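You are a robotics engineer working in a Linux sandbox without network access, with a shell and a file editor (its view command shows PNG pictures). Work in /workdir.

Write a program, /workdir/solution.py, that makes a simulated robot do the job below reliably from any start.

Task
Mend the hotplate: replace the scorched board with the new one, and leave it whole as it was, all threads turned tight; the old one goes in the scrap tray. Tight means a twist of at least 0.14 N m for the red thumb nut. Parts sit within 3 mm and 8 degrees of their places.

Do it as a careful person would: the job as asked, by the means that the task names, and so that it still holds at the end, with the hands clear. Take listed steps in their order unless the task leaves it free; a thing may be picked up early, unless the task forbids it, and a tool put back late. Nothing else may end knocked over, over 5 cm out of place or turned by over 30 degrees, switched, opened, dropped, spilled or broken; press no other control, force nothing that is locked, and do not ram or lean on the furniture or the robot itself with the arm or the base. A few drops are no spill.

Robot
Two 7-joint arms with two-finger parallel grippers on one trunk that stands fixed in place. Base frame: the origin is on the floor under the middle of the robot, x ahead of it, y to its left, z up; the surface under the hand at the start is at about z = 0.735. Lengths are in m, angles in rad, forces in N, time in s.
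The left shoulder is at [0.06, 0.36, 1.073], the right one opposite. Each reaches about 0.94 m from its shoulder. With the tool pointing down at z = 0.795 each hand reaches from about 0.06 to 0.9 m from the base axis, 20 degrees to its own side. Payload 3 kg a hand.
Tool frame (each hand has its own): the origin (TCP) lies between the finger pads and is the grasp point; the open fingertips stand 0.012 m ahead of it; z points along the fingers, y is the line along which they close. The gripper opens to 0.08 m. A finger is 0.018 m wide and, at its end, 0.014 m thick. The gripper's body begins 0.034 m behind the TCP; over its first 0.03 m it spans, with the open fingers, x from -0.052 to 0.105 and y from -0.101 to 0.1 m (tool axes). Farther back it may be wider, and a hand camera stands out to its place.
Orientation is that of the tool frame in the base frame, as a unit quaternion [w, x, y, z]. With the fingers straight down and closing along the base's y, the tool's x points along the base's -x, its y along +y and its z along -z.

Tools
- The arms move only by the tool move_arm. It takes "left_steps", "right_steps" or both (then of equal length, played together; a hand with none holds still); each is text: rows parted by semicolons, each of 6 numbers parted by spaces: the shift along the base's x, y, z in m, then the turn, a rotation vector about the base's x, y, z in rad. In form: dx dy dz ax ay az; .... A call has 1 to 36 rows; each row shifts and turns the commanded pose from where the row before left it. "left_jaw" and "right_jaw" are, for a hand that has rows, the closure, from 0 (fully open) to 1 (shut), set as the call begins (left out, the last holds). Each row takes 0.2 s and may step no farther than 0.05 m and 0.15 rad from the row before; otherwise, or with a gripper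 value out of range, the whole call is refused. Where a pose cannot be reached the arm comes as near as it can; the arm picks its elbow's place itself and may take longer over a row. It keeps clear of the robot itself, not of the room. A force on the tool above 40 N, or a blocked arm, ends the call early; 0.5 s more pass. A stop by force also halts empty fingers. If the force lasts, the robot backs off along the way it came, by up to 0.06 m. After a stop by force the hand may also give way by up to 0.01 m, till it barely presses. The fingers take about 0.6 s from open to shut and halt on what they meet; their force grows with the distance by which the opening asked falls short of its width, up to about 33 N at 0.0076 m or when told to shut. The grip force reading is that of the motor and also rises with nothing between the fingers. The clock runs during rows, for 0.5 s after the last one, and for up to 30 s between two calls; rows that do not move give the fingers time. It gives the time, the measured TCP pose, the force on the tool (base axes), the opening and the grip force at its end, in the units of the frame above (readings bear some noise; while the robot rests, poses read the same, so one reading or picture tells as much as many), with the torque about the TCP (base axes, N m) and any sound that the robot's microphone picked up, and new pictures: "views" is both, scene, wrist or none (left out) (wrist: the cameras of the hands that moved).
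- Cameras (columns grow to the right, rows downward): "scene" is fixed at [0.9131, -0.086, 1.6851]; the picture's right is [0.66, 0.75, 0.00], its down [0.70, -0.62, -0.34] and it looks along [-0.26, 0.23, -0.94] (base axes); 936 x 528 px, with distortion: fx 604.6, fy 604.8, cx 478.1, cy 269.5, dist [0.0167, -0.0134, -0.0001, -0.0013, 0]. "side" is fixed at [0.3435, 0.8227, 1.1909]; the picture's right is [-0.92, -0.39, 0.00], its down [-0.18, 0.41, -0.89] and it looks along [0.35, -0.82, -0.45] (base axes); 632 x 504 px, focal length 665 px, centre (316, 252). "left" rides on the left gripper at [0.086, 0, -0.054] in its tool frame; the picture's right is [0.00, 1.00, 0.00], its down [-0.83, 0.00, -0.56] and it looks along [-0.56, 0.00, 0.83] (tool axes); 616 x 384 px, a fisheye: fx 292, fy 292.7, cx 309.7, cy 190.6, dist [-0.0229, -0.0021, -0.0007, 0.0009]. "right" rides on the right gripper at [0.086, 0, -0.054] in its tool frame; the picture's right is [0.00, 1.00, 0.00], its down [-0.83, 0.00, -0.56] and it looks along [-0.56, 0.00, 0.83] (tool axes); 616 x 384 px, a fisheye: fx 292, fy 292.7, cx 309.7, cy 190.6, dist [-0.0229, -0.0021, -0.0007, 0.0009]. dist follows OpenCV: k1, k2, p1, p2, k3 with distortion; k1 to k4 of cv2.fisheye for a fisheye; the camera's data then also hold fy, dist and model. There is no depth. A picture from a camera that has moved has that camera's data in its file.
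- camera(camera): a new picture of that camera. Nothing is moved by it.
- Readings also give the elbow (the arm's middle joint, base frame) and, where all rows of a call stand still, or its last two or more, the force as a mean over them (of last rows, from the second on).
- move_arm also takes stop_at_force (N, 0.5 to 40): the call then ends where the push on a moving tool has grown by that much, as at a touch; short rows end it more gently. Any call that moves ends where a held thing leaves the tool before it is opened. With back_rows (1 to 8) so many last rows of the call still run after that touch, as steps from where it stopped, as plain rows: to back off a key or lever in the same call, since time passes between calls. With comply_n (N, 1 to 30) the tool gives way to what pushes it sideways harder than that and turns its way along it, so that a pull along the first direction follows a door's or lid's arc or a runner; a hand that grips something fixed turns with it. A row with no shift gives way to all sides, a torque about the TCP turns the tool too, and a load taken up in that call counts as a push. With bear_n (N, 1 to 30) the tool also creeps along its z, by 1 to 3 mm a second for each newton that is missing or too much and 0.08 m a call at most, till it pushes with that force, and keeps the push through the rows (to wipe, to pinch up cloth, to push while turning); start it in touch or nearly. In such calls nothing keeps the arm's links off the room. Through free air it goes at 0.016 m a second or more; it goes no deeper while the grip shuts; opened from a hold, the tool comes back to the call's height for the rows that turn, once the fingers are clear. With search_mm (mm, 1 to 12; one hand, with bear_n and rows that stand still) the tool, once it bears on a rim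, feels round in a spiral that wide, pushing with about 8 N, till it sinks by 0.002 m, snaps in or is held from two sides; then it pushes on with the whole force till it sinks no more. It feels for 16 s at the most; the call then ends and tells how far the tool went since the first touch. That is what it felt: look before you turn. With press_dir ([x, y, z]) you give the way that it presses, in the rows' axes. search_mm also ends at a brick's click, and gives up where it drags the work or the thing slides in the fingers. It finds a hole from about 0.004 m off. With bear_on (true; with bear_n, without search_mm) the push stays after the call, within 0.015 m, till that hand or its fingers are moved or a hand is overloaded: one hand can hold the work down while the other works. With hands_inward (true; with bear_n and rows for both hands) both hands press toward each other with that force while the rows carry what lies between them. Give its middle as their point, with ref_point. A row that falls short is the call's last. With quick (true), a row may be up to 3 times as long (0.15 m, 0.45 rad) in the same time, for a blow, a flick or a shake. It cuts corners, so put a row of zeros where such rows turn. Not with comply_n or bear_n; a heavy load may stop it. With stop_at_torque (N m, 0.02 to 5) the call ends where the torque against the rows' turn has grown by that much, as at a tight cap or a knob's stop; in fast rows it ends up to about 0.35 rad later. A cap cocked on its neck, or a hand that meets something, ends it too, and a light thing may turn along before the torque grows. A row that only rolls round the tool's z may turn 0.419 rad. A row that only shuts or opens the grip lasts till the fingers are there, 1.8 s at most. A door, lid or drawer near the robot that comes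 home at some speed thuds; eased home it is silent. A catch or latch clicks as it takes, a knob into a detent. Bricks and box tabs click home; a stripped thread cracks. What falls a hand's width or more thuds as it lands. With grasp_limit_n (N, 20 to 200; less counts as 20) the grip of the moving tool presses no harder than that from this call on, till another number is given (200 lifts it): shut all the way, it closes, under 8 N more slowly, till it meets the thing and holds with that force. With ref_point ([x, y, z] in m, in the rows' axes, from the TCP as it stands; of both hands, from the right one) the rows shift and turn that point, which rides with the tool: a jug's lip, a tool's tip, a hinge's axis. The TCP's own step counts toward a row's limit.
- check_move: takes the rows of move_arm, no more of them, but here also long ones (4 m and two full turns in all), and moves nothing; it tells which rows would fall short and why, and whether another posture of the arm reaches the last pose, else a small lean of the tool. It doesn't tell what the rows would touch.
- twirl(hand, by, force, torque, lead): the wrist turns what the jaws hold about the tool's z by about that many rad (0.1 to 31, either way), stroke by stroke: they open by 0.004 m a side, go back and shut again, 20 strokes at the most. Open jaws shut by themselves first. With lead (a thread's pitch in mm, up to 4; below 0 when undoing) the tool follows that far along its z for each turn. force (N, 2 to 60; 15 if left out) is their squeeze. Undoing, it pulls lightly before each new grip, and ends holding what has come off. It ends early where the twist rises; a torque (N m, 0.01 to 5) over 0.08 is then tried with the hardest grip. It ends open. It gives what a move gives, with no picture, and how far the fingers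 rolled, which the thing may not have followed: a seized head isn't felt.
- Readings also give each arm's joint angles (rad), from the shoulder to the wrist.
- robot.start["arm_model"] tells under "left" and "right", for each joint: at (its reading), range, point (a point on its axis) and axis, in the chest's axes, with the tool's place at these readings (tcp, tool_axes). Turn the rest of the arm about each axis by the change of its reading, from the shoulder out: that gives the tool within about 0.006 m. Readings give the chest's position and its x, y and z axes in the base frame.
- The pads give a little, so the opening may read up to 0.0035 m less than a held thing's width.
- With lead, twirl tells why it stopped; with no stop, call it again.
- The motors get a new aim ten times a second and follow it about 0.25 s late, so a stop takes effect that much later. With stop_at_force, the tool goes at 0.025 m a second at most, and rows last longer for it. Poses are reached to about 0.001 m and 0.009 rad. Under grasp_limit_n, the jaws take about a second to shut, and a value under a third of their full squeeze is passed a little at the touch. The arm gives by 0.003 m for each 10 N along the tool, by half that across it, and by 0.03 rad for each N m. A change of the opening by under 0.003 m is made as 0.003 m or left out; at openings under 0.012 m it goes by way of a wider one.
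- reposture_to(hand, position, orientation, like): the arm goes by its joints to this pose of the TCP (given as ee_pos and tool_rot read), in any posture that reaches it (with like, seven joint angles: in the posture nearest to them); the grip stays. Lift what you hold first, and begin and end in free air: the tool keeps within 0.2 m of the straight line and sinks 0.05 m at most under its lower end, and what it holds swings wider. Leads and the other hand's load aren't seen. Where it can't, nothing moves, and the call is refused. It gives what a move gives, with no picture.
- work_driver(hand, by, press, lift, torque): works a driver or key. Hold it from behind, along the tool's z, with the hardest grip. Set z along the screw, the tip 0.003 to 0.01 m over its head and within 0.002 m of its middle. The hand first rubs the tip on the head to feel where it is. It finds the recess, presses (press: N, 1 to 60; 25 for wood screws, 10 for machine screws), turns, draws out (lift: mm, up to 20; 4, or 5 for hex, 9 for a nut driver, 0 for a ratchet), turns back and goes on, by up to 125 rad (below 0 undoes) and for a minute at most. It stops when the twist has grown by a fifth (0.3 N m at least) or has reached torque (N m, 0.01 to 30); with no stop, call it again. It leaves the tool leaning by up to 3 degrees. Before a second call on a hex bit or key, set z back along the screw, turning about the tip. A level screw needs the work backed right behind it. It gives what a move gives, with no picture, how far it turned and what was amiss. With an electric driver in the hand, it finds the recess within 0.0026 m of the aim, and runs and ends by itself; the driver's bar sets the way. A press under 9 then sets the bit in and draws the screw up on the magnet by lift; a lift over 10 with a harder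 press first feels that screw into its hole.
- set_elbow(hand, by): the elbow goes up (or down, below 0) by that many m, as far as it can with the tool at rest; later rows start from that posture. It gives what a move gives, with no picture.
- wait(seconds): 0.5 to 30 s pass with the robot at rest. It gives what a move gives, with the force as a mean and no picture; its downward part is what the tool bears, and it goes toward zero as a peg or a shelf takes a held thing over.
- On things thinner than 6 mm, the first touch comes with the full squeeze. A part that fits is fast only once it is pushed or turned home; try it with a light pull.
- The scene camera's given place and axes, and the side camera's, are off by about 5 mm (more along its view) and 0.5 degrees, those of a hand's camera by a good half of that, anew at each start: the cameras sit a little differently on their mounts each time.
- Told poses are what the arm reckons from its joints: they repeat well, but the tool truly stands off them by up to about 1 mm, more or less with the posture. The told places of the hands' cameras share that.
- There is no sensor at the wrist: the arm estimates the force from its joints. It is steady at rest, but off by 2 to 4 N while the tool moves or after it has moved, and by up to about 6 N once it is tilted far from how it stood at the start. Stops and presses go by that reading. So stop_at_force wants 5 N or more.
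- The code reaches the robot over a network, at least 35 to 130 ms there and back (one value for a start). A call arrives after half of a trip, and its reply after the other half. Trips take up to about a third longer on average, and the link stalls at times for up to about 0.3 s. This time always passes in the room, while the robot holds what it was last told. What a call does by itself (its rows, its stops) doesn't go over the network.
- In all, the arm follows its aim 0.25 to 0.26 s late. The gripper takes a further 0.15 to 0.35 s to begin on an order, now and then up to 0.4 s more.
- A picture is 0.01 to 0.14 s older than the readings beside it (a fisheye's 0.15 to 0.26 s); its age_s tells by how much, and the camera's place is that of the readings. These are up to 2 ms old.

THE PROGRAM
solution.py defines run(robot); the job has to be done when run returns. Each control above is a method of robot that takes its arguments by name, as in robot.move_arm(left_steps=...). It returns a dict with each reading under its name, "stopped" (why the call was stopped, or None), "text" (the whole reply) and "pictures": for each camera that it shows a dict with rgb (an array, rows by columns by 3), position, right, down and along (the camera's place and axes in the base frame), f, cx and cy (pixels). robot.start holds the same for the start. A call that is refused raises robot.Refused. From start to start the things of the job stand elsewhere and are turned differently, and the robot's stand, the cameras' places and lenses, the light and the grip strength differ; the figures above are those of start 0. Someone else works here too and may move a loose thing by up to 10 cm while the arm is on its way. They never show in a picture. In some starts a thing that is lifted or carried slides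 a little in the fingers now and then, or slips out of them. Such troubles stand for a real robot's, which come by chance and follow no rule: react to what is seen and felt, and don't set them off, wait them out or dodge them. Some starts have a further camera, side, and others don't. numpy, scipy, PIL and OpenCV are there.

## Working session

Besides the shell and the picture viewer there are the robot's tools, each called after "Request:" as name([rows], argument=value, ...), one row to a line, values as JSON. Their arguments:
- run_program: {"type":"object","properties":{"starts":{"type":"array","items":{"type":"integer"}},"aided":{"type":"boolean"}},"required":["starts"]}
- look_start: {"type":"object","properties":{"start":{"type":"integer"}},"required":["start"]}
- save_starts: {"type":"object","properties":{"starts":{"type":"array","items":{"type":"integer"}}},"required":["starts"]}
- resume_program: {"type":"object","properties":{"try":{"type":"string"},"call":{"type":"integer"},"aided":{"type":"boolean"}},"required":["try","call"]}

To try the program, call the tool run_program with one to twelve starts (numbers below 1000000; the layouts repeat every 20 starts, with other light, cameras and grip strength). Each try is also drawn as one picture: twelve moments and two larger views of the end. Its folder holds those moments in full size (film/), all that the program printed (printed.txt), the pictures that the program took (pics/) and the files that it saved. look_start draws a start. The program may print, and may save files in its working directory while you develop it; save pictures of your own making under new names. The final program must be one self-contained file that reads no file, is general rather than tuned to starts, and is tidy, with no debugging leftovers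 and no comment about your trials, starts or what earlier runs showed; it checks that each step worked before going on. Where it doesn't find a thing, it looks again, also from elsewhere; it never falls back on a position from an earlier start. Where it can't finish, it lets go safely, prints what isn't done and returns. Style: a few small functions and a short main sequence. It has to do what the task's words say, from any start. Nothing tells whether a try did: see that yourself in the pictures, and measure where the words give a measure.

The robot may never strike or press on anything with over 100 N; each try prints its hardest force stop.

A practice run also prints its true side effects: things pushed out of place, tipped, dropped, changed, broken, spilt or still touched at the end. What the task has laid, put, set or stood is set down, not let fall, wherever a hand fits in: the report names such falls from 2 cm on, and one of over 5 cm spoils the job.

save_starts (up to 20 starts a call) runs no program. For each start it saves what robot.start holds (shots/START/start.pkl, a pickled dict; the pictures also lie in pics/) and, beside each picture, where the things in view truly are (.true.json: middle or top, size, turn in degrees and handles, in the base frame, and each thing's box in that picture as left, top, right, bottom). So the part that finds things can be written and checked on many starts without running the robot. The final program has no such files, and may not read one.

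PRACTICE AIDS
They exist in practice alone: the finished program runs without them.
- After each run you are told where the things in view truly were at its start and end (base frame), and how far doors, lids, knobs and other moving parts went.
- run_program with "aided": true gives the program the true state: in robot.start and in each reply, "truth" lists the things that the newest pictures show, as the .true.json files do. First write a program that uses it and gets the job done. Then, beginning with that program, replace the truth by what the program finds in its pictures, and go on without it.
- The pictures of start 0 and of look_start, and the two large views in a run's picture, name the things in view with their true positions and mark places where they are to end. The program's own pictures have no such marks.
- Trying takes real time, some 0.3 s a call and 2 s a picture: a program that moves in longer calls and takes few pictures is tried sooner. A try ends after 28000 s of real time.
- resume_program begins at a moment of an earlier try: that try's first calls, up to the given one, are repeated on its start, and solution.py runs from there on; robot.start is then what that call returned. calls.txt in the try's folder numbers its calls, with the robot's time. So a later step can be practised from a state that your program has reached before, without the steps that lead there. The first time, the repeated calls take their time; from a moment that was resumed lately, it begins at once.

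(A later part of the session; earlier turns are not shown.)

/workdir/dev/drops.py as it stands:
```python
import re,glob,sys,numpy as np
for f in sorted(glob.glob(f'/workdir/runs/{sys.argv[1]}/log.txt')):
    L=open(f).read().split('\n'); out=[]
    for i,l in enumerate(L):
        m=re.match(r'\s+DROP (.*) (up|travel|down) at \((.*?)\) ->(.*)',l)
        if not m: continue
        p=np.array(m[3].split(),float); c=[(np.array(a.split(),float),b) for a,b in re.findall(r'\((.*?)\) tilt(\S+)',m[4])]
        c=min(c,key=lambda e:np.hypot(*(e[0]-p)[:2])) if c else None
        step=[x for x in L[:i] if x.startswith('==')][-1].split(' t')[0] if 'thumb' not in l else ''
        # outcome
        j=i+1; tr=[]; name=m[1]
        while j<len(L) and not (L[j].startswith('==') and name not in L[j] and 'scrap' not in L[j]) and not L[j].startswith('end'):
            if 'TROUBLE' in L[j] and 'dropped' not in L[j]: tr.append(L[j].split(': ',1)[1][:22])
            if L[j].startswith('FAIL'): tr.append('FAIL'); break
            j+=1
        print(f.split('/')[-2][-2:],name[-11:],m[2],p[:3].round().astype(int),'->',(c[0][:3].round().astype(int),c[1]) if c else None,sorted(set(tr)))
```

Request:
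run_program(starts=[80,81,82,83,85,87,88,89,90,91,92,96], aided=true)

```text
start 80: the program ran to its end; ended at 1996 s after 1021 calls; force stops 0; side effects: ic old board was dropped, not set down; picture: runs/022_start80/film.png
truly, at the start (base frame, m): hotplate middle [0.765, 0.151, 0.766], turned -76.0 degrees; new board middle [0.654, 0.382, 0.745], turned -113.0 degrees; air duct middle [0.717, 0.128, 0.756], turned -76.0 degrees; heating coil middle [0.76, 0.169, 0.78], turned -76.0 degrees; heat sensor middle [0.757, 0.18, 0.796], turned -76.0 degrees; red thumb nut middle [0.777, 0.1, 0.784], turned -76.0 degrees; red thumb nut middle [0.816, 0.237, 0.784], turned -76.0 degrees; red thumb nut middle [0.679, 0.202, 0.784], turned -76.0 degrees; scorched board middle [0.726, 0.11, 0.753], turned -76.0 degrees; scrap top [0.715, -0.131, 0.739], turned -98.0 degrees; scrap tray middle [0.715, -0.131, 0.746], turned -98.0 degrees; soldering gun plug middle [0.868, -0.074, 0.773], turned -99.0 degrees; black box capacitor middle [0.635, 0.62, 0.751], turned -90.0 degrees; timer knob middle [0.665, -0.426, 0.747], turned -90.0 degrees
truly, at the end (base frame, m): hotplate middle [0.758, 0.152, 0.766], turned -75.0 degrees; new board middle [0.653, 0.38, 0.745], turned -114.0 degrees; air duct middle [0.622, 0.489, 0.746], turned -75.0 degrees; heating coil middle [0.758, 0.471, 0.744], turned -76.0 degrees; heat sensor middle [0.759, 0.348, 0.741], turned -91.0 degrees; red thumb nut middle [0.815, 0.353, 0.741], turned -132.0 degrees; red thumb nut middle [0.615, 0.288, 0.741], turned -40.0 degrees; red thumb nut middle [0.745, 0.393, 0.746], turned -135.0 degrees; scorched board middle [0.622, 0.082, 0.745], turned -80.0 degrees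; scrap top [0.715, -0.131, 0.739], turned -98.0 degrees; contact block middle [0.632, -0.495, 0.753], turned -90.0 degrees; timer knob middle [0.665, -0.426, 0.747], turned -90.0 degrees; switch cam middle [0.64, -0.558, 0.742], turned -90.0 degrees; black box capacitor middle [0.635, 0.62, 0.751], turned -90.0 degrees; blue gear middle [0.7, -0.488, 0.745], turned -90.0 degrees; yellow gear middle [0.708, -0.558, 0.745], turned -90.0 degrees
truly, parts that move: power strip switch turns from -12 (shut) to 12 (open) degrees: 12 at the start, 12 to 12 on the way, 12 at the end; red clip jaw turns from 0 (shut) to 28 (open) degrees: -0 at the start, -0 to -0 on the way, -0 at the end; long nose pliers handle turns from 0 (shut) to 32 (open) degrees: 0 at the start, 0 to 0 on the way, 0 at the end
FAIL cannot find the thumb nut 3
FAIL the fingers missed the scorched board

start 81: the program ran to its end; ended at 1496 s after 622 calls; force stops 0; side effects: none; picture: runs/022_start81/film.png
truly, at the start (base frame, m): hotplate middle [0.597, 0.086, 0.766], turned -96.0 degrees; new board middle [0.603, 0.334, 0.745], turned -106.0 degrees; air duct middle [0.544, 0.081, 0.756], turned -96.0 degrees; heating coil middle [0.599, 0.105, 0.78], turned -96.0 degrees; heat sensor middle [0.6, 0.116, 0.796], turned -96.0 degrees; red thumb nut middle [0.592, 0.034, 0.784], turned -96.0 degrees; red thumb nut middle [0.675, 0.15, 0.784], turned -96.0 degrees; red thumb nut middle [0.533, 0.164, 0.784], turned -96.0 degrees; scorched board middle [0.546, 0.061, 0.753], turned -96.0 degrees; scrap top [0.597, -0.194, 0.739], turned -107.0 degrees; scrap tray middle [0.597, -0.194, 0.746], turned -107.0 degrees; soldering gun plug middle [0.768, -0.075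, 0.773], turned -99.0 degrees; power strip switch middle [0.799, -0.08, 0.765], turned to 12.0 degrees (shut -12.0, open 12.0); black box capacitor middle [0.535, 0.62, 0.751], turned -90.0 degrees; soldering gun cord middle [0.829, -0.071, 0.758]; timer knob middle [0.565, -0.426, 0.747], turned -90.0 degrees
truly, at the end (base frame, m): hotplate middle [0.595, 0.089, 0.766], turned -96.0 degrees; new board middle [0.603, 0.334, 0.745], turned -106.0 degrees; air duct middle [0.553, 0.281, 0.755], turned 179.0 degrees; heating coil middle [0.541, 0.45, 0.744], turned -110.0 degrees; heat sensor middle [0.66, 0.428, 0.741], turned -101.0 degrees; red thumb nut middle [0.679, 0.305, 0.741], turned 105.0 degrees; red thumb nut middle [0.693, 0.365, 0.741], turned 115.0 degrees; red thumb nut middle [0.503, 0.269, 0.741], turned 32.0 degrees; scorched board middle [0.544, 0.064, 0.753], turned -96.0 degrees; scrap top [0.597, -0.194, 0.739], turned -107.0 degrees; contact block middle [0.532, -0.495, 0.753], turned -90.0 degrees; timer knob middle [0.565, -0.426, 0.747], turned -90.0 degrees; switch cam middle [0.54, -0.558, 0.742], turned -90.0 degrees; black box capacitor middle [0.535, 0.62, 0.751], turned -90.0 degrees; blue gear middle [0.6, -0.488, 0.745], turned -90.0 degrees; yellow gear middle [0.608, -0.558, 0.745], turned -90.0 degrees
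truly, parts that move: power strip switch turns from -12 (shut) to 12 (open) degrees: 12 at the start, 12 to 12 on the way, 12 at the end
FAIL cannot find the air duct

start 82: the program ran to its end; ended at 1234 s after 520 calls; force stops 0; side effects: none; picture: runs/022_start82/film.png
truly, at the start (base frame, m): hotplate middle [0.675, 0.167, 0.766], turned -87.0 degrees; new board middle [0.65, 0.422, 0.745], turned -1.0 degrees; air duct middle [0.623, 0.155, 0.756], turned -87.0 degrees; heating coil middle [0.674, 0.186, 0.78], turned -87.0 degrees; heat sensor middle [0.673, 0.197, 0.796], turned -87.0 degrees; red thumb nut middle [0.677, 0.115, 0.784], turned -87.0 degrees; red thumb nut middle [0.742, 0.242, 0.784], turned -87.0 degrees; red thumb nut middle [0.6, 0.235, 0.784], turned -87.0 degrees; scorched board middle [0.628, 0.135, 0.753], turned -87.0 degrees; scrap top [0.684, -0.074, 0.739], turned -108.0 degrees; scrap tray middle [0.684, -0.074, 0.746], turned -108.0 degrees; soldering gun plug middle [0.818, -0.024, 0.773], turned -99.0 degrees; power strip switch middle [0.85, -0.03, 0.765], turned to 12.0 degrees (shut -12.0, open 12.0); soldering gun cord middle [0.879, -0.021, 0.758]; power strip middle [0.897, -0.037, 0.748], turned -99.0 degrees; timer knob middle [0.615, -0.376, 0.747], turned -90.0 degrees
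truly, at the end (base frame, m): hotplate middle [0.671, 0.169, 0.766], turned -86.0 degrees; new board middle [0.635, 0.254, 0.762], turned -35.0 degrees; air duct middle [0.725, 0.504, 0.746], turned -121.0 degrees; heating coil middle [0.589, 0.524, 0.744], turned -117.0 degrees; heat sensor middle [0.567, 0.357, 0.741], turned -56.0 degrees; red thumb nut middle [0.56, 0.414, 0.741], turned 139.0 degrees; red thumb nut middle [0.755, 0.444, 0.741], turned 90.0 degrees; red thumb nut middle [0.755, 0.39, 0.741], turned 98.0 degrees; scorched board middle [0.684, -0.075, 0.749], turned -108.0 degrees; scrap top [0.684, -0.074, 0.739], turned -108.0 degrees; contact block middle [0.582, -0.445, 0.753], turned -90.0 degrees; switch cam middle [0.59, -0.508, 0.742], turned -90.0 degrees; timer knob middle [0.615, -0.376, 0.747], turned -90.0 degrees; blue gear middle [0.65, -0.438, 0.745], turned -90.0 degrees; yellow gear middle [0.658, -0.508, 0.745], turned -90.0 degrees; black box capacitor middle [0.585, 0.67, 0.751], turned -90.0 degrees
truly, parts that move: power strip switch turns from -12 (shut) to 12 (open) degrees: 12 at the start, 12 to 12 on the way, 12 at the end; red clip jaw turns from 0 (shut) to 28 (open) degrees: -0 at the start, -0 to -0 on the way, -0 at the end; long nose pliers handle turns from 0 (shut) to 32 (open) degrees: 0 at the start, 0 to 0 on the way, 0 at the end
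FAIL something is in the way at the new board

start 83: the program ran to its end; ended at 1515 s after 730 calls; force stops 0; side effects: none; picture: runs/022_start83/film.png
truly, at the start (base frame, m): hotplate middle [0.655, 0.046, 0.766], turned -82.0 degrees; new board middle [0.634, 0.245, 0.745], turned -163.0 degrees; air duct middle [0.605, 0.028, 0.756], turned -82.0 degrees; heating coil middle [0.652, 0.064, 0.78], turned -82.0 degrees; heat sensor middle [0.65, 0.075, 0.796], turned -82.0 degrees; red thumb nut middle [0.662, -0.006, 0.784], turned -82.0 degrees; red thumb nut middle [0.715, 0.126, 0.784], turned -82.0 degrees; red thumb nut middle [0.574, 0.105, 0.784], turned -82.0 degrees; scorched board middle [0.612, 0.009, 0.753], turned -82.0 degrees; scrap top [0.618, -0.226, 0.739], turned -105.0 degrees; scrap tray middle [0.618, -0.226, 0.746], turned -105.0 degrees; soldering gun plug middle [0.818, -0.124, 0.773], turned -99.0 degrees; power strip switch middle [0.85, -0.13, 0.765], turned to 12.0 degrees (shut -12.0, open 12.0); timer knob middle [0.615, -0.476, 0.747], turned -90.0 degrees; soldering gun cord middle [0.879, -0.121, 0.758]; white gear middle [0.695, -0.475, 0.745], turned -90.0 degrees
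truly, at the end (base frame, m): hotplate middle [0.657, 0.049, 0.766], turned -82.0 degrees; new board middle [0.614, 0.012, 0.753], turned -81.0 degrees; air duct middle [0.695, 0.153, 0.75], turned -128.0 degrees; heating coil middle [0.594, 0.347, 0.744], turned -134.0 degrees; heat sensor middle [0.665, 0.447, 0.741], turned -92.0 degrees; red thumb nut middle [0.733, 0.282, 0.741], turned 83.0 degrees; red thumb nut middle [0.613, 0.473, 0.741], turned 110.0 degrees; red thumb nut middle [0.558, 0.485, 0.741], turned -5.0 degrees; scorched board middle [0.619, -0.227, 0.749], turned 75.0 degrees; scrap top [0.618, -0.226, 0.739], turned -105.0 degrees; contact block middle [0.582, -0.545, 0.753], turned -90.0 degrees; black box capacitor middle [0.585, 0.57, 0.751], turned -90.0 degrees; timer knob middle [0.615, -0.476, 0.747], turned -90.0 degrees; switch cam middle [0.59, -0.608, 0.742], turned -90.0 degrees; round buzzer middle [0.585, 0.645, 0.745], turned -90.0 degrees; blue gear middle [0.65, -0.538, 0.745], turned -90.0 degrees
truly, parts that move: power strip switch turns from -12 (shut) to 12 (open) degrees: 12 at the start, 12 to 12 on the way, 12 at the end; long nose pliers handle turns from 0 (shut) to 32 (open) degrees: 0 at the start, 0 to 0 on the way, 0 at the end
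FAIL something is in the way at the air duct

start 85: the program ran to its end; ended at 1383 s after 651 calls; force stops 0; side effects: none; picture: runs/022_start85/film.png
truly, at the start (base frame, m): hotplate middle [0.674, 0.166, 0.766], turned -87.0 degrees; new board middle [0.645, 0.373, 0.745], turned -179.0 degrees; air duct middle [0.623, 0.153, 0.756], turned -87.0 degrees; heating coil middle [0.673, 0.185, 0.78], turned -87.0 degrees; heat sensor middle [0.673, 0.196, 0.796], turned -87.0 degrees; red thumb nut middle [0.678, 0.114, 0.784], turned -87.0 degrees; red thumb nut middle [0.741, 0.242, 0.784], turned -87.0 degrees; red thumb nut middle [0.599, 0.233, 0.784], turned -87.0 degrees; scorched board middle [0.628, 0.134, 0.753], turned -87.0 degrees; scrap top [0.619, -0.131, 0.739], turned -93.0 degrees; scrap tray middle [0.619, -0.131, 0.746], turned -93.0 degrees; soldering gun plug middle [0.768, -0.074, 0.773], turned -99.0 degrees; power strip switch middle [0.8, -0.08, 0.765], turned to 12.0 degrees (shut -12.0, open 12.0); timer knob middle [0.565, -0.426, 0.747], turned -90.0 degrees; white gear middle [0.645, -0.425, 0.745], turned -90.0 degrees; soldering gun cord middle [0.829, -0.071, 0.758]
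truly, at the end (base frame, m): hotplate middle [0.67, 0.169, 0.766], turned -86.0 degrees; new board middle [0.645, 0.373, 0.745], turned -179.0 degrees; air duct middle [0.6, 0.266, 0.75], turned -78.0 degrees; heating coil middle [0.55, 0.463, 0.744], turned -116.0 degrees; heat sensor middle [0.668, 0.306, 0.747], turned -176.0 degrees; red thumb nut middle [0.548, 0.351, 0.741], turned 152.0 degrees; red thumb nut middle [0.748, 0.384, 0.741], turned 104.0 degrees; red thumb nut middle [0.714, 0.525, 0.741], turned 144.0 degrees; scorched board middle [0.625, 0.136, 0.753], turned -86.0 degrees; scrap top [0.619, -0.131, 0.739], turned -93.0 degrees; contact block middle [0.532, -0.495, 0.753], turned -90.0 degrees; timer knob middle [0.565, -0.426, 0.747], turned -90.0 degrees; switch cam middle [0.54, -0.558, 0.742], turned -90.0 degrees; blue gear middle [0.6, -0.488, 0.745], turned -90.0 degrees; black box capacitor middle [0.535, 0.62, 0.751], turned -90.0 degrees; yellow gear middle [0.608, -0.558, 0.745], turned -90.0 degrees
truly, parts that move: power strip switch turns from -12 (shut) to 12 (open) degrees: 12 at the start, 12 to 12 on the way, 12 at the end; red clip jaw turns from 0 (shut) to 28 (open) degrees: -0 at the start, -0 to -0 on the way, -0 at the end; long nose pliers handle turns from 0 (shut) to 32 (open) degrees: 0 at the start, 0 to 0 on the way, 0 at the end
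FAIL cannot find the heat sensor
FAIL something is in the way at the air duct

start 87: the program ran to its end; ended at 2602 s after 1149 calls; force stops 0; side effects: none; picture: runs/022_start87/film.png
truly, at the start (base frame, m): hotplate middle [0.656, 0.129, 0.766], turned -87.0 degrees; new board middle [0.676, 0.356, 0.745], turned 132.0 degrees; air duct middle [0.604, 0.116, 0.756], turned -87.0 degrees; heating coil middle [0.655, 0.147, 0.78], turned -87.0 degrees; heat sensor middle [0.655, 0.159, 0.796], turned -87.0 degrees; red thumb nut middle [0.658, 0.077, 0.784], turned -87.0 degrees; red thumb nut middle [0.724, 0.203, 0.784], turned -87.0 degrees; red thumb nut middle [0.582, 0.196, 0.784], turned -87.0 degrees; scorched board middle [0.609, 0.097, 0.753], turned -87.0 degrees; scrap top [0.674, -0.208, 0.739], turned -120.0 degrees; scrap tray middle [0.674, -0.208, 0.746], turned -120.0 degrees; soldering gun plug middle [0.818, -0.075, 0.773], turned -99.0 degrees; power strip switch middle [0.849, -0.08, 0.765], turned to 12.0 degrees (shut -12.0, open 12.0); soldering gun cord middle [0.879, -0.071, 0.758]; power strip middle [0.897, -0.087, 0.748], turned -99.0 degrees; timer knob middle [0.615, -0.426, 0.747], turned -90.0 degrees
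truly, at the end (base frame, m): 
truly, parts that move: power strip switch turns from -12 (shut) to 12 (open) degrees: 12 at the start, 12 to 12 on the way, 12 at the end; red clip jaw turns from 0 (shut) to 28 (open) degrees: -0 at the start, -0 to -0 on the way, -0 at the end
FAIL the thumb nut 1 does not go into its place

start 88: the program ran to its end; ended at 296 s after 209 calls; force stops 0; side effects: none; picture: runs/022_start88/film.png
truly, at the start (base frame, m): hotplate middle [0.593, 0.151, 0.766], turned -89.0 degrees; new board middle [0.611, 0.39, 0.745], turned 1.0 degrees; air duct middle [0.541, 0.14, 0.756], turned -89.0 degrees; heating coil middle [0.593, 0.169, 0.78], turned -89.0 degrees; heat sensor middle [0.592, 0.181, 0.796], turned -89.0 degrees; red thumb nut middle [0.594, 0.099, 0.784], turned -89.0 degrees; red thumb nut middle [0.663, 0.223, 0.784], turned -89.0 degrees; red thumb nut middle [0.521, 0.221, 0.784], turned -89.0 degrees; scorched board middle [0.545, 0.12, 0.753], turned -89.0 degrees; scrap top [0.591, -0.107, 0.739], turned -110.0 degrees; scrap tray middle [0.591, -0.107, 0.746], turned -110.0 degrees; soldering gun plug middle [0.768, -0.074, 0.773], turned -99.0 degrees; power strip switch middle [0.8, -0.08, 0.765], turned to 12.0 degrees (shut -12.0, open 12.0); black box capacitor middle [0.535, 0.62, 0.751], turned -90.0 degrees; soldering gun cord middle [0.829, -0.071, 0.758]; fuse carrier middle [0.6, 0.65, 0.747], turned -90.0 degrees
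truly, at the end (base frame, m): hotplate middle [0.593, 0.151, 0.766], turned -89.0 degrees; new board middle [0.611, 0.39, 0.745], turned 1.0 degrees; air duct middle [0.541, 0.14, 0.756], turned -89.0 degrees; heating coil middle [0.593, 0.169, 0.78], turned -89.0 degrees; heat sensor middle [0.593, 0.181, 0.797], turned -90.0 degrees; red thumb nut middle [0.594, 0.099, 0.784], turned -89.0 degrees; red thumb nut middle [0.663, 0.223, 0.784], turned -89.0 degrees; red thumb nut middle [0.521, 0.221, 0.784], turned -89.0 degrees; scorched board middle [0.545, 0.12, 0.753], turned -89.0 degrees; scrap top [0.591, -0.107, 0.739], turned -110.0 degrees; contact block middle [0.532, -0.495, 0.753], turned -90.0 degrees; timer knob middle [0.565, -0.426, 0.747], turned -90.0 degrees; switch cam middle [0.54, -0.558, 0.742], turned -90.0 degrees; blue gear middle [0.6, -0.488, 0.745], turned -90.0 degrees; black box capacitor middle [0.535, 0.62, 0.751], turned -90.0 degrees; yellow gear middle [0.608, -0.558, 0.745], turned -90.0 degrees
truly, parts that move: power strip switch turns from -12 (shut) to 12 (open) degrees: 12 at the start, 12 to 12 on the way, 12 at the end
FAIL the heat sensor does not come off

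start 89: the program ran to its end; ended at 3368 s after 1785 calls; force stops 0; side effects: none; picture: runs/022_start89/film.png
truly, at the start (base frame, m): hotplate middle [0.607, 0.149, 0.766], turned -85.0 degrees; new board middle [0.677, 0.43, 0.745], turned -49.0 degrees; air duct middle [0.556, 0.135, 0.756], turned -85.0 degrees; heating coil middle [0.605, 0.168, 0.78], turned -85.0 degrees; heat sensor middle [0.604, 0.179, 0.796], turned -85.0 degrees; red thumb nut middle [0.611, 0.098, 0.784], turned -85.0 degrees; red thumb nut middle [0.671, 0.226, 0.784], turned -85.0 degrees; red thumb nut middle [0.53, 0.214, 0.784], turned -85.0 degrees; scorched board middle [0.561, 0.115, 0.753], turned -85.0 degrees; scrap top [0.643, -0.113, 0.739], turned -88.0 degrees; scrap tray middle [0.643, -0.113, 0.746], turned -88.0 degrees; soldering gun plug middle [0.768, -0.024, 0.773], turned -99.0 degrees; power strip switch middle [0.8, -0.03, 0.765], turned to 12.0 degrees (shut -12.0, open 12.0); timer knob middle [0.565, -0.376, 0.747], turned -90.0 degrees; white gear middle [0.645, -0.375, 0.745], turned -90.0 degrees; soldering gun cord middle [0.829, -0.021, 0.758]
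truly, at the end (base frame, m): hotplate middle [0.581, 0.113, 0.766], turned -83.0 degrees; new board middle [0.538, 0.077, 0.753], turned -82.0 degrees; air duct middle [0.53, 0.095, 0.756], turned -82.0 degrees; heating coil middle [0.58, 0.131, 0.78], turned -83.0 degrees; heat sensor middle [0.578, 0.143, 0.803], turned 137.0 degrees; red thumb nut middle [0.643, 0.192, 0.784], turned 78.0 degrees; red thumb nut middle [0.619, 0.329, 0.746], turned -127.0 degrees; red thumb nut middle [0.502, 0.174, 0.784], turned -173.0 degrees; scorched board middle [0.643, -0.113, 0.749], turned -88.0 degrees; scrap top [0.643, -0.113, 0.739], turned -88.0 degrees; contact block middle [0.532, -0.445, 0.753], turned -90.0 degrees; switch cam middle [0.54, -0.508, 0.742], turned -90.0 degrees; timer knob middle [0.565, -0.376, 0.747], turned -90.0 degrees; blue gear middle [0.6, -0.438, 0.745], turned -90.0 degrees; yellow gear middle [0.608, -0.508, 0.745], turned -90.0 degrees; black box capacitor middle [0.535, 0.67, 0.751], turned -90.0 degrees
truly, parts that move: power strip switch turns from -12 (shut) to 12 (open) degrees: 12 at the start, 12 to 12 on the way, 12 at the end
FAIL cannot find the thumb nut 1
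FAIL something is in the way at the heat sensor

start 90: the program ran to its end; ended at 1508 s after 688 calls; force stops 0; side effects: none; picture: runs/022_start90/film.png
truly, at the start (base frame, m): hotplate middle [0.559, 0.154, 0.766], turned -84.0 degrees; new board middle [0.579, 0.408, 0.745], turned 95.0 degrees; air duct middle [0.509, 0.138, 0.756], turned -84.0 degrees; heating coil middle [0.557, 0.172, 0.78], turned -84.0 degrees; heat sensor middle [0.556, 0.184, 0.796], turned -84.0 degrees; red thumb nut middle [0.565, 0.102, 0.784], turned -84.0 degrees; red thumb nut middle [0.623, 0.232, 0.784], turned -84.0 degrees; red thumb nut middle [0.481, 0.217, 0.784], turned -84.0 degrees; scorched board middle [0.515, 0.119, 0.753], turned -84.0 degrees; scrap top [0.538, -0.126, 0.739], turned -73.0 degrees; scrap tray middle [0.538, -0.126, 0.746], turned -73.0 degrees; soldering gun plug middle [0.718, -0.024, 0.773], turned -99.0 degrees; power strip switch middle [0.75, -0.03, 0.765], turned to 12.0 degrees (shut -12.0, open 12.0); soldering gun cord middle [0.779, -0.021, 0.758]; power strip middle [0.797, -0.037, 0.748], turned -99.0 degrees; timer knob middle [0.515, -0.376, 0.747], turned -90.0 degrees
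truly, at the end (base frame, m): hotplate middle [0.558, 0.159, 0.766], turned -83.0 degrees; new board middle [0.514, 0.124, 0.753], turned -83.0 degrees; air duct middle [0.513, 0.182, 0.754], turned -100.0 degrees; heating coil middle [0.495, 0.509, 0.744], turned -106.0 degrees; heat sensor middle [0.459, 0.332, 0.741], turned -57.0 degrees; red thumb nut middle [0.444, 0.399, 0.741], turned 158.0 degrees; red thumb nut middle [0.63, 0.515, 0.741], turned 3.0 degrees; red thumb nut middle [0.508, 0.331, 0.741], turned 167.0 degrees; scorched board middle [0.538, -0.126, 0.749], turned -73.0 degrees; scrap top [0.538, -0.126, 0.739], turned -73.0 degrees; contact block middle [0.482, -0.445, 0.753], turned -90.0 degrees; switch cam middle [0.49, -0.508, 0.742], turned -90.0 degrees; timer knob middle [0.515, -0.376, 0.747], turned -90.0 degrees; blue gear middle [0.55, -0.438, 0.745], turned -90.0 degrees; yellow gear middle [0.558, -0.508, 0.745], turned -90.0 degrees; white gear middle [0.595, -0.375, 0.745], turned -90.0 degrees
truly, parts that move: power strip switch turns from -12 (shut) to 12 (open) degrees: 12 at the start, 12 to 12 on the way, 12 at the end
FAIL something is in the way at the air duct

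start 91: the program ran to its end; ended at 2294 s after 1103 calls; force stops 0; side effects: none; picture: runs/022_start91/film.png
truly, at the start (base frame, m): hotplate middle [0.582, 0.119, 0.766], turned -91.0 degrees; new board middle [0.609, 0.382, 0.745], turned 70.0 degrees; air duct middle [0.53, 0.11, 0.756], turned -91.0 degrees; heating coil middle [0.582, 0.138, 0.78], turned -91.0 degrees; heat sensor middle [0.583, 0.149, 0.796], turned -91.0 degrees; red thumb nut middle [0.581, 0.067, 0.784], turned -91.0 degrees; red thumb nut middle [0.655, 0.189, 0.784], turned -91.0 degrees; red thumb nut middle [0.513, 0.192, 0.784], turned -91.0 degrees; scorched board middle [0.533, 0.09, 0.753], turned -91.0 degrees; scrap top [0.533, -0.13, 0.739], turned -54.0 degrees; soldering gun plug middle [0.718, -0.074, 0.773], turned -99.0 degrees; power strip switch middle [0.75, -0.08, 0.765], turned to 12.0 degrees (shut -12.0, open 12.0); soldering gun cord middle [0.779, -0.071, 0.758]; scrap tray middle [0.533, -0.13, 0.746], turned -54.0 degrees; power strip middle [0.797, -0.087, 0.748], turned -99.0 degrees; steel cap middle [0.891, -0.227, 0.743], turned -90.0 degrees
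truly, at the end (base frame, m): hotplate middle [0.572, 0.126, 0.766], turned -92.0 degrees; new board middle [0.523, 0.097, 0.753], turned -92.0 degrees; air duct middle [0.52, 0.117, 0.756], turned -91.0 degrees; heating coil middle [0.573, 0.144, 0.78], turned -92.0 degrees; heat sensor middle [0.573, 0.156, 0.796], turned -90.0 degrees; red thumb nut middle [0.57, 0.074, 0.784], turned 82.0 degrees; red thumb nut middle [0.601, 0.238, 0.75], turned -2.0 degrees; red thumb nut middle [0.503, 0.199, 0.784], turned -45.0 degrees; scorched board middle [0.532, -0.13, 0.749], turned -53.0 degrees; scrap top [0.533, -0.13, 0.739], turned -54.0 degrees; contact block middle [0.482, -0.495, 0.753], turned -90.0 degrees; timer knob middle [0.515, -0.426, 0.747], turned -90.0 degrees; switch cam middle [0.49, -0.558, 0.742], turned -90.0 degrees; blue gear middle [0.55, -0.488, 0.745], turned -90.0 degrees; black box capacitor middle [0.485, 0.62, 0.751], turned -90.0 degrees; yellow gear middle [0.558, -0.558, 0.745], turned -90.0 degrees
truly, parts that move: power strip switch turns from -12 (shut) to 12 (open) degrees: 12 at the start, 12 to 12 on the way, 12 at the end; red clip jaw turns from 0 (shut) to 28 (open) degrees: -0 at the start, -0 to -0 on the way, -0 at the end
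FAIL cannot find the thumb nut 2

start 92: the program ran to its end; ended at 1334 s after 511 calls; force stops 0; side effects: none; picture: runs/022_start92/film.png
truly, at the start (base frame, m): hotplate middle [0.597, 0.019, 0.766], turned -95.0 degrees; new board middle [0.63, 0.254, 0.745], turned 18.0 degrees; air duct middle [0.544, 0.013, 0.756], turned -95.0 degrees; heating coil middle [0.598, 0.038, 0.78], turned -95.0 degrees; heat sensor middle [0.599, 0.049, 0.796], turned -95.0 degrees; red thumb nut middle [0.592, -0.033, 0.784], turned -95.0 degrees; red thumb nut middle [0.673, 0.084, 0.784], turned -95.0 degrees; red thumb nut middle [0.531, 0.095, 0.784], turned -95.0 degrees; scorched board middle [0.546, -0.007, 0.753], turned -95.0 degrees; scrap top [0.636, -0.299, 0.739], turned -80.0 degrees; scrap tray middle [0.636, -0.299, 0.746], turned -80.0 degrees; soldering gun plug middle [0.768, -0.174, 0.773], turned -99.0 degrees; power strip switch middle [0.8, -0.18, 0.765], turned to 12.0 degrees (shut -12.0, open 12.0); timer knob middle [0.565, -0.526, 0.747], turned -90.0 degrees; soldering gun cord middle [0.829, -0.171, 0.758]; white gear middle [0.645, -0.525, 0.745], turned -90.0 degrees
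truly, at the end (base frame, m): hotplate middle [0.593, 0.024, 0.766], turned -94.0 degrees; new board middle [0.618, 0.352, 0.745], turned 19.0 degrees; air duct middle [0.499, 0.203, 0.756], turned 40.0 degrees; heating coil middle [0.529, 0.235, 0.744], turned -116.0 degrees; heat sensor middle [0.65, 0.274, 0.741], turned -103.0 degrees; red thumb nut middle [0.576, 0.423, 0.741], turned -26.0 degrees; red thumb nut middle [0.669, 0.221, 0.741], turned -57.0 degrees; red thumb nut middle [0.621, 0.432, 0.741], turned 133.0 degrees; scorched board middle [0.543, -0.003, 0.753], turned -94.0 degrees; scrap top [0.636, -0.299, 0.739], turned -80.0 degrees; black box capacitor middle [0.535, 0.52, 0.751], turned -90.0 degrees; timer knob middle [0.565, -0.526, 0.747], turned -90.0 degrees; contact block middle [0.532, -0.595, 0.753], turned -90.0 degrees; round buzzer middle [0.535, 0.595, 0.745], turned -90.0 degrees; fuse carrier middle [0.6, 0.55, 0.747], turned -90.0 degrees; blue gear middle [0.6, -0.588, 0.745], turned -90.0 degrees
truly, parts that move: power strip switch turns from -12 (shut) to 12 (open) degrees: 12 at the start, 12 to 12 on the way, 12 at the end; red clip jaw turns from 0 (shut) to 28 (open) degrees: -0 at the start, -0 to -0 on the way, -0 at the end
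FAIL something is in the way at the air duct

start 96: the program ran to its end; ended at 2542 s after 1195 calls; force stops 0; side effects: none; picture: runs/022_start96/film.png
truly, at the start (base frame, m): hotplate middle [0.763, 0.105, 0.766], turned -100.0 degrees; new board middle [0.742, 0.347, 0.745], turned 178.0 degrees; air duct middle [0.71, 0.104, 0.756], turned -100.0 degrees; heating coil middle [0.766, 0.123, 0.78], turned -100.0 degrees; heat sensor middle [0.768, 0.134, 0.796], turned -100.0 degrees; red thumb nut middle [0.754, 0.054, 0.784], turned -100.0 degrees; red thumb nut middle [0.845, 0.163, 0.784], turned -100.0 degrees; red thumb nut middle [0.705, 0.187, 0.784], turned -100.0 degrees; scorched board middle [0.71, 0.083, 0.753], turned -100.0 degrees; scrap top [0.759, -0.161, 0.739], turned -58.0 degrees; scrap tray middle [0.759, -0.161, 0.746], turned -58.0 degrees; soldering gun plug middle [0.918, -0.075, 0.773], turned -99.0 degrees; power strip switch middle [0.949, -0.08, 0.765], turned to 12.0 degrees (shut -12.0, open 12.0); timer knob middle [0.715, -0.426, 0.747], turned -90.0 degrees; white gear middle [0.795, -0.425, 0.745], turned -90.0 degrees; soldering gun cord middle [0.979, -0.071, 0.758]
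truly, at the end (base frame, m): 
truly, parts that move: power strip switch turns from -12 (shut) to 12 (open) degrees: 12 at the start, 12 to 12 on the way, 12 at the end; long nose pliers handle turns from 0 (shut) to 32 (open) degrees: 0 at the start, 0 to 0 on the way, 0 at the end; red clip jaw turns from 0 (shut) to 28 (open) degrees: -0 at the start, -0 to -0 on the way, -0 at the end
FAIL the thumb nut 3 does not go into its place
```

```bash
cd /workdir; python3 dev/drops.py '022_*' | sed 's/array//; s/  */ /g' | cut -c1-170; sed -n 1,60p runs/022_start88/log.txt | cut -c1-170
```

```text
80 heat sensor up [ 0 0 79] -> (([-1, 0, 56]), '0') []
80 thumb nut 3 travel [-111 21 100] -> (([-154, 103, 0]), '0') ['FAIL', 'cannot find the thumb ']
80 air duct travel [-96 -49 101] -> (([-191, -71, 2]), '0') []
80 rched board travel [ 41 -67 101] -> (([ 43, -151, -1]), '179') ['FAIL', 'the fingers missed the']
81 thumb nut 3 up [-43 -72 75] -> (([-44, -72, 48]), '0') []
81 air duct travel [-125 -90 100] -> (([-158, -63, 0]), '90') ['FAIL', 'cannot find the air du']
82 thumb nut 2 travel [-90 74 100] -> (([-201, 74, 0]), '180') []
82 air duct up [ 40 -51 42] -> (([ 39, -52, 10]), '0') []
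82 new board travel [-91 -41 98] -> (([-68, -51, 4]), '14') ['FAIL', 'something is in the wa']
83 thumb nut 3 travel [-104 -64 101] -> (([-163, -57, 0]), '0') ['something is in the wa']
83 eating coil travel [-209 -6 100] -> (([-258, -7, -1]), '1') []
83 rched board travel [289 -81 101] -> (([308, -81, 4]), '0') []
83 air duct travel [-128 24 101] -> (([-67, 53, 4]), '180') ['FAIL', 'something is in the wa']
85 heat sensor travel [-74 3 98] -> (([-107, 2, -2]), '90') ['FAIL', 'cannot find the heat s']
85 air duct travel [-43 -24 100] -> (([-72, -64, 4]), '180') ['FAIL', 'something is in the wa']
87 heat sensor travel [-36 11 99] -> (([-124, 36, 0]), '0') []
87 eating coil up [ 0 0 64] -> (([ 0, -1, 36]), '0') []
87 new board up [-269 79 60] -> (([-269, 79, 0]), '0') []
87 eating coil down [ 0 0 78] -> (([ 0, 0, 36]), '0') []
87 thumb nut 1 down [82 1 83] -> (([54, 6, 41]), '180') ['FAIL', 'the thumb nut 1 does n']
87 heat sensor up [-154 49 71] -> None []
89 heat sensor travel [-59 -5 99] -> (([-116, 0, 0]), '180') ['the fingers missed the']
89 thumb nut 3 travel [-236 -67 100] -> None []
89 eating coil up [ 0 0 63] -> None []
89 new board travel [-128 22 98] -> None ['the new board does not']
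89 eating coil travel [-108 -1 98] -> None []
89 thumb nut 3 travel [-152 -58 100] -> None []
89 thumb nut 2 travel [-210 67 100] -> None ['the thumb nut 2 slippe']
89 heat sensor down [ 0 0 92] -> (([ 0, 0, 62]), '180') ['FAIL', 'something is in the wa']
90 thumb nut 1 travel [-196 -82 100] -> (([-213, -87, 0]), '0') []
90 thumb nut 2 up [-44 70 79] -> (([-45, 69, 48]), '0') ['the thumb nut 2 slippe']
90 eating coil up [ 0 0 78] -> (([-1, 0, 36]), '0') []
90 air duct travel [-102 -38 100] -> (([-160, -31, 0]), '0') []
90 rched board up [ 39 -53 45] -> (([ 39, -53, 8]), '0') []
90 air duct travel [-38 -44 100] -> (([ 2, -42, 4]), '12') ['FAIL', 'something is in the wa']
91 thumb nut 1 down [-196 -131 56] -> (([-196, -131, 0]), '0') []
91 thumb nut 2 travel [-64 20 100] -> (([-68, 7, 41]), '0') []
91 thumb nut 3 up [-45 -71 82] -> (([-45, -71, 48]), '0') []
91 eating coil travel [-261 -69 99] -> (([-293, -78, 0]), '0') []
91 thumb nut 2 travel [-55 32 100] -> (([-85, 26, 0]), '90') ['FAIL', 'cannot find the thumb ']
91 heat sensor up [-335 58 53] -> (([-336, 57, 0]), '0') []
92 thumb nut 1 travel [-203 -32 100] -> (([-263, -38, 2]), '0') []
92 thumb nut 2 up [-44 70 83] -> (([-43, 70, 48]), '0') []
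92 eating coil down [-185 -74 45] -> (([-186, -74, 0]), '0') []
92 air duct travel [-63 -67 100] -> (([-145, -113, 5]), '90') ['FAIL', 'something is in the wa', 'the fingers missed the']
96 heat sensor up [ 0 0 77] -> (([ 0, 0, 56]), '0') []
96 thumb nut 1 travel [ 45 -19 100] -> (([ 10, -35, 41]), '0') ['something is in the wa']
96 thumb nut 3 up [-42 -73 82] -> (([-41, -72, 48]), '0') []
96 eating coil travel [-77 -18 99] -> (([-122, -27, 12]), '8') []
96 thumb nut 3 travel [-146 50 99] -> (([-122, 16, 0]), '180') ['FAIL', 'the thumb nut 3 does n']
96 thumb nut 2 travel [-202 90 100] -> None []
== survey t0 call 0 real 0
    v4 winding r0.35 s0.81 (589.6 180.4 771.0 0.0) d(-90.4 30.4 0.0 0.0)  
    v4 hotplate r0.006 s0.75 (590.8 179.9 735.0 -89.4) d(1.2 -0.5 0.0 -89.4) err(-1.7 -1.1 0.0 -0.4) 
    mount [ 0.74  1.66 -1.4   1.62  1.13 -2.93] 354 0.231
    v41,44 hotplate r0.008 s0.70 (591.7 180.8 734.5 -89.1) d(0.9 1.0 -0.5 0.3) err(-0.8 -0.1 -0.5 -0.1) 
    v32 scrap tray r0.22 s0.35 (738.4 373.3 735.0 -33.3) d(147.6 -136.9 0.0 -33.3) err(147.4 480.3 0.0 76.7) 
    v38 scrap tray r0.22 s0.70 (591.8 -106.4 735.0 70.0) d(1.0 -117.1 0.0 70.0) err(0.8 0.6 0.0 -0.0) 
    v32 board r0.22 s0.59 (589.8 384.4 735.0 0.6) d(-0.9 -125.9 0.0 0.6) err(-1.2 -1.3 0.0 -0.4) 
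    v38 board r0.22 s0.28 (798.2 41.2 735.0 -157.5) d(207.4 30.5 0.0 -157.5) err(257.6 -98.7 -8.0 -68.5) 
== make_room t54 call 44 real 79
   spot heating coil (535.8 491.9 735.0 -104.1)
   spot air duct (510.3 344.9 735.0 -77.8)
   spot heat sensor (652.8 470.9 735.0 -89.1)
   spot thumb nut 1 (676.8 521.9 735.0 -89.1)
   spot thumb nut 2 (688.8 326.9 735.0 -89.1)
   spot thumb nut 3 (691.8 446.9 735.0 -89.1)
== park heat sensor t54 call 44 real 81
   spot heat sensor (643.8 466.4 735.0 -89.1)
     reposture [ 0.4  0.1 -0.   2.2  0.   0.9 -0. ] None
    v49,52 hotplate r0.008 s0.70 (591.6 180.8 734.6 -89.1) d(-0.1 -0.1 -0.4 -0.0) err(-0.8 -0.2 -0.4 -0.1) 
    v55,58 heat sensor r0.008 s0.74 (591.9 180.9 789.1 -89.1) d(0.3 0.2 0.1 0.0) err(-0.1 -0.1 0.1 0.0) 
     #60 move_ p[591.6 181.1 803.2] F[-1.6, -1.0, 1.8] op0.0356   
     #61 move_ p[591.6 181.2 803.5] F[-1.1, 0.0, 1.6] op0.0226  pop 
   held (0.3 0.0 -14.5 -0.0)
  !! TROUBLE in park: the heat sensor does not come off
== park heat sensor t97 call 69 real 138
   spot heat sensor (643.8 466.4 735.0 -89.1)
    v72,75 hotplate r0.008 s0.70 (591.7 180.9 735.0 -89.1) d(0.0 0.2 0.0 0.0) err(-0.8 -0.1 0.0 -0.1) 
    v78,81 heat sensor r0.008 s0.73 (591.7 181.0 790.4 -89.1) d(0.1 0.1 1.4 0.0) err(-0.3 0.0 -0.6 0.0) 
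     #83 move_ p[591.6 181.4 803.2] F[0.4, -0.8, 0.7] op0.0364   
   held (0.4 0.0 -14.3 0.0)
  !! TROUBLE in park: the heat sensor does not come off
== park heat sensor t129 call 92 real 183
   spot heat sensor (643.8 466.4 735.0 -89.1)
    v95,98 hotplate r0.008 s0.69 (591.7 180.9 734.6 -89.1) d(0.0 0.0 -0.4 0.0) err(-0.8 -0.0 -0.4 -0.1) 
    v101,104 heat sensor r0.008 s0.75 (591.9 180.4 790.5 -89.1) d(0.2 -0.5 1.5 0.0) err(-0.1 -0.6 -0.5 0.0) 
     #106 move_ p[592.3 180.3 803.4] F[-1.6, -0.6, 1.4] op0.0357   
   held (-0.0 -0.0 -14.3 -0.0)
  !! TROUBLE in park: the heat sensor does not come off
== park heat sensor t161 call 115 real 227
   spot heat sensor (643.8 466.4 735.0 -89.1)
    v118,121 hotplate r0.008 s0.70 (591.7 180.9 734.6 -89.1) d(0.0 -0.1 -0.4 0.0) err(-0.8 -0.1 -0.4 -0.1) 
    v124,127 heat sensor r0.008 s0.74 (592.0 181.0 790.7 -89.1) d(0.3 0.1 1.7 0.0) err(-0.0 -0.0 -0.3 0.0) 
     #129 move_ p[592.4 180.7 804. ] F[-0.6, -1.1, 1.6] op0.0365   
   held (-0.2 -0.0 -14.5 0.0)
  !! TROUBLE in park: the heat sensor does not come off
== park heat sensor t194 call 138 real 272
   spot heat sensor (643.8 466.4 735.0 -89.1)
    v141,144 hotplate r0.008 s0.69 (591.8 180.8 734.6 -89.1) d(0.1 -0.1 -0.4 -0.0) err(-0.7 -0.2 -0.4 -0.1) 
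    v147,150 heat sensor r0.008 s0.73 (592.2 180.9 790.4 -89.1) d(0.4 0.1 1.4 0.0) err(-0.8 -0.1 -0.6 0.0) 
     #152 move_ p[592.8 181.5 803.4] F[-1.2, 0.4, 0.9] op0.0357   
   held (0.6 -0.0 -14.5 -0.0)
  !! TROUBLE in park: the heat sensor does not come off
== park heat sensor t228 call 161 real 321
   spot heat sensor (643.8 466.4 735.0 -89.1)
    v164,167 hotplate r0.008 s0.69 (592.0 180.8 734.7 -89.1) d(0.3 -0.0 -0.3 -0.0) err(-0.4 -0.2 -0.3 -0.1) 
    v170,173 heat sensor r0.008 s0.73 (592.3 180.5 790.5 -89.1) d(0.2 -0.3 1.5 0.0) err(-0.7 -0.5 -0.5 0.0) 
     #175 move_ p[592.3 181.  803.2] F[-0.6, -0.5, -0.3] op0.0364   
   held (0.6 0.0 -14.3 -0.0)
  !! TROUBLE in park: the heat sensor does not come off
```

```bash
cd /workdir && f(){ grep -A$3 "DROP $2" runs/022_start$1/log.txt | tail -n $(( $3 + 1 )) | cut -c1-${4:-150}; echo; }; f 80 "thumb nut 3" 9; f 87 "thumb nut 1" 24 110; f 96 "thumb nut 3 travel" 20 110; f 90 "thumb nut 2" 12 120
```

```text
  DROP thumb nut 3 travel at (-110.9 21.2 100.3 88.2) -> (-153.6 103.2 0.0 -56.2) tilt0 (-139.5 -106.7 0.0 35.8) tilt0 (-209.5 45.1 -3.0 -59.2) tilt92
  !! TROUBLE in lower: dropped
    v247,250,253 red thumb nut r0.12 s0.53 (743.3 391.9 745.3 12.5) d(-53.1 36.9 10.3 0.0) err(-1.7 -1.1 13.3 0.0) tilt92 
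    v256,259 red thumb nut r0.008 s0.34 (741.1 394.5 738.0 12.5) d(-2.2 2.5 -7.3 0.0) err(-3.9 1.5 6.0 0.0) tilt92 
    v262,265,268 red thumb nut r0.12 s0.45 (691.3 369.7 728.9 12.5) d(-105.1 14.7 -6.1 0.0) err(-53.7 -23.3 -3.1 0.0) tilt92 
    v271,274 red thumb nut r0.008 s0.33 (688.4 362.1 735.9 12.5) d(-2.9 -7.6 0.9 0.0) err(-56.6 -30.9 3.9 0.0) tilt92 
    v277,280,283 red thumb nut r0.24 s0.54 (652.4 393.1 736.9 12.5) d(-144.0 38.1 1.9 0.0) err(-92.6 0.1 4.9 0.0) tilt92 
    v286,289 red thumb nut r0.008 s0.36 (654.9 388.6 740.9 12.5) d(2.5 -4.5 5.9 0.0) err(-90.1 -4.4 8.9 0.0) tilt92 
  !! TROUBLE in let_go: cannot find the thumb nut 3
== park thumb nut 3 t877 call 289 real 1336

  DROP thumb nut 1 down at (81.5 0.8 82.7 0.1) -> (53.5 6.5 41.0 -49.7) tilt180 (-40.6 71.0 43.0 185.3) tilt0 
  !! TROUBLE in lower: dropped
    v715,718,721 red thumb nut r0.12 s0.75 (661.9 112.5 775.4 -87.2) d(5.2 28.3 40.4 0.0) err(0.9 0.5 -0.6 0.0
    v724,727 red thumb nut r0.008 s0.59 (661.7 112.1 774.9 -87.2) d(-0.2 -0.4 -0.5 0.0) err(0.7 0.1 -1.1 0.0) 
== put_in thumb nut 1 t1884 call 727 real 2416
    v730,733 hotplate r0.008 s0.73 (652.1 165.0 735.0 -87.3) d(0.1 -0.1 0.0 -0.0) err(0.6 0.0 0.0 -0.3) 
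    v736,739 red thumb nut r0.008 s0.59 (661.4 112.1 774.7 -87.2) d(-0.3 -0.1 -0.8 0.0) err(0.4 0.1 -1.3 0.0) 
     #741 move_ p[661.2 112.2 789.8] F[0.9, -2.7, 0.9] op0.0332   
   held (0.1 0.0 -14.3 0.0)
     #745 move_ p[655.7  83.5 813.7] F[-0.7, -1.5, 1.5] op0.0208   
     #746 move_ p[655.9  83.6 791.2] F[0.3, -2.6, 3.0] op0.0208   F@23
     #747 move_ p[656.1  83.4 791.2] F[0.6, -2.6, 3.0] op0.0208   F@4
   lower -> -1.1
     #749 move_ p[655.3  83.8 791.2] F[0.1, -1.6, 7.5] op0.0208   
   lower -> -1.1
     #751 move_ p[655.5  82.4 791.1] F[1.2, -1.3, 1.6] op0.0208   F@7
     #752 move_ p[655.6  82.4 791.1] F[0.5, -1.2, 1.0] op0.0208   F@4
   lower -> -1.2
     #754 move_ p[656.3  83.2 791.1] F[0.3, -1.8, 2.0] op0.0208   F@7
     #755 move_ p[656.3  83.2 791.1] F[0.8, -1.8, 2.1] op0.0208   F@4
   lower -> -1.2
     #757 move_ p[655.4  83.3 791.2] F[-1.5, -0.8, 1.0] op0.0208   F@7
     #758 move_ p[655.4  83.2 791.2] F[-2.6, 0.2, 2.5] op0.0208   F@4
   lower -> -1.1
     #760 move_ p[655.1  83.6 791.2] F[0.9, -1.6, 1.6] op0.0208   F@7

  DROP thumb nut 3 travel at (-145.6 49.9 99.3 -20.4) -> (-132.6 -94.3 0.0 133.9) tilt0 (-227.1 79.7 0.0 183.9
  !! TROUBLE in lower: dropped
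    v633,636,639 red thumb nut r0.12 s0.76 (765.3 264.7 734.3 -117.2) d(28.6 25.1 -0.7 0.0) err(-0.7 0.7 -0.7 
    v642,645 red thumb nut r0.008 s0.67 (765.4 264.5 733.1 -117.2) d(0.0 -0.2 -1.9 0.0) err(-0.6 0.5 -1.9 0.0)
== put_in thumb nut 3 t1390 call 645 real 1776
    v648,651 hotplate r0.008 s0.77 (735.5 145.1 735.5 -96.9) d(-0.2 -0.0 0.5 -0.1) err(-1.2 0.3 0.5 0.1) 
    v654,657 red thumb nut r0.008 s0.66 (765.4 264.5 733.1 -117.2) d(0.0 0.0 -1.9 0.0) err(-0.6 0.5 -1.9 0.0) 
     #659 move_ p[766.  264.5 749. ] F[-0.4, 0.2, -0.7] op0.033   
   held (0.1 -0.0 -14.1 -0.0)
     #663 move_ p[670.4 194.6 813.4] F[-0.3, 1.1, -0.2] op0.0207   
     #664 move_ p[670.9 194.3 792. ] F[-1.1, 0.0, -0.6] op0.0207   F@23
     #665 move_ p[670.3 194.5 791.9] F[-1.2, 0.0, -0.4] op0.0207   F@4
   lower -> -0.2
     #667 move_ p[670.4 195.2 792. ] F[-1.7, 1.1, 0.0] op0.0207   F@8
     #668 move_ p[670.4 195.2 792. ] F[-1.8, 1.1, 0.1] op0.0207   F@5
   lower -> -0.1
     #670 move_ p[670.2 194.1 792.2] F[-0.2, 1.0, -0.8] op0.0207   F@8
     #671 move_ p[670.3 194.  792.2] F[-0.5, 1.1, -0.8] op0.0207   F@5
   lower -> 0.1
     #673 move_ p[670.9 194.  792. ] F[-0.8, 0.1, -1.7] op0.0207   F@8
     #674 move_ p[670.9 194.  792. ] F[-0.9, 0.1, -1.6] op0.0207   F@4

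  DROP thumb nut 2 up at (-43.9 69.8 78.7 209.9) -> (-225.3 -89.4 0.0 241.9) tilt0 (-44.6 69.4 48.0 90.9) tilt0 (-42.5 -
  !! TROUBLE in park: dropped
    v200,203,206 red thumb nut r0.12 s0.76 (621.5 235.8 782.6 126.0) d(0.1 0.2 47.6 0.0) err(0.5 -0.2 -0.4 0.0) 
    v209,212 red thumb nut r0.008 s0.65 (621.7 235.8 782.8 126.0) d(0.3 0.0 0.2 0.0) err(0.7 -0.2 -0.2 0.0) 
== park thumb nut 2 t589 call 212 real 913
   spot thumb nut 2 (629.8 514.9 735.0 -83.9)
    v215,218 red thumb nut r0.008 s0.66 (621.7 235.8 782.9 126.0) d(-0.0 -0.0 0.3 0.0) err(0.7 -0.2 -0.1 0.0) 
     #220 move_ p[621.5 235.8 796.6] F[1.3, 0.3, 0.7] op0.0334   
   held (0.0 0.0 -14.1 0.0)
  !! TROUBLE in lower: the thumb nut 2 slipped out of the fingers
     #225 move_ p[634.9 455.8 999.2] F[1.2, 0.1, -1.8] op0.08  thud 
     reposture [-0.1  0.1 -0.   2.2  0.   0.9 -0. ] None
    v227,232,235 red thumb nut r0.12 s0.78 (630.2 515.8 735.2 -102.3) d(0.6 0.2 0.2 0.0) err(0.2 -0.2 0.2 0.0) 
```

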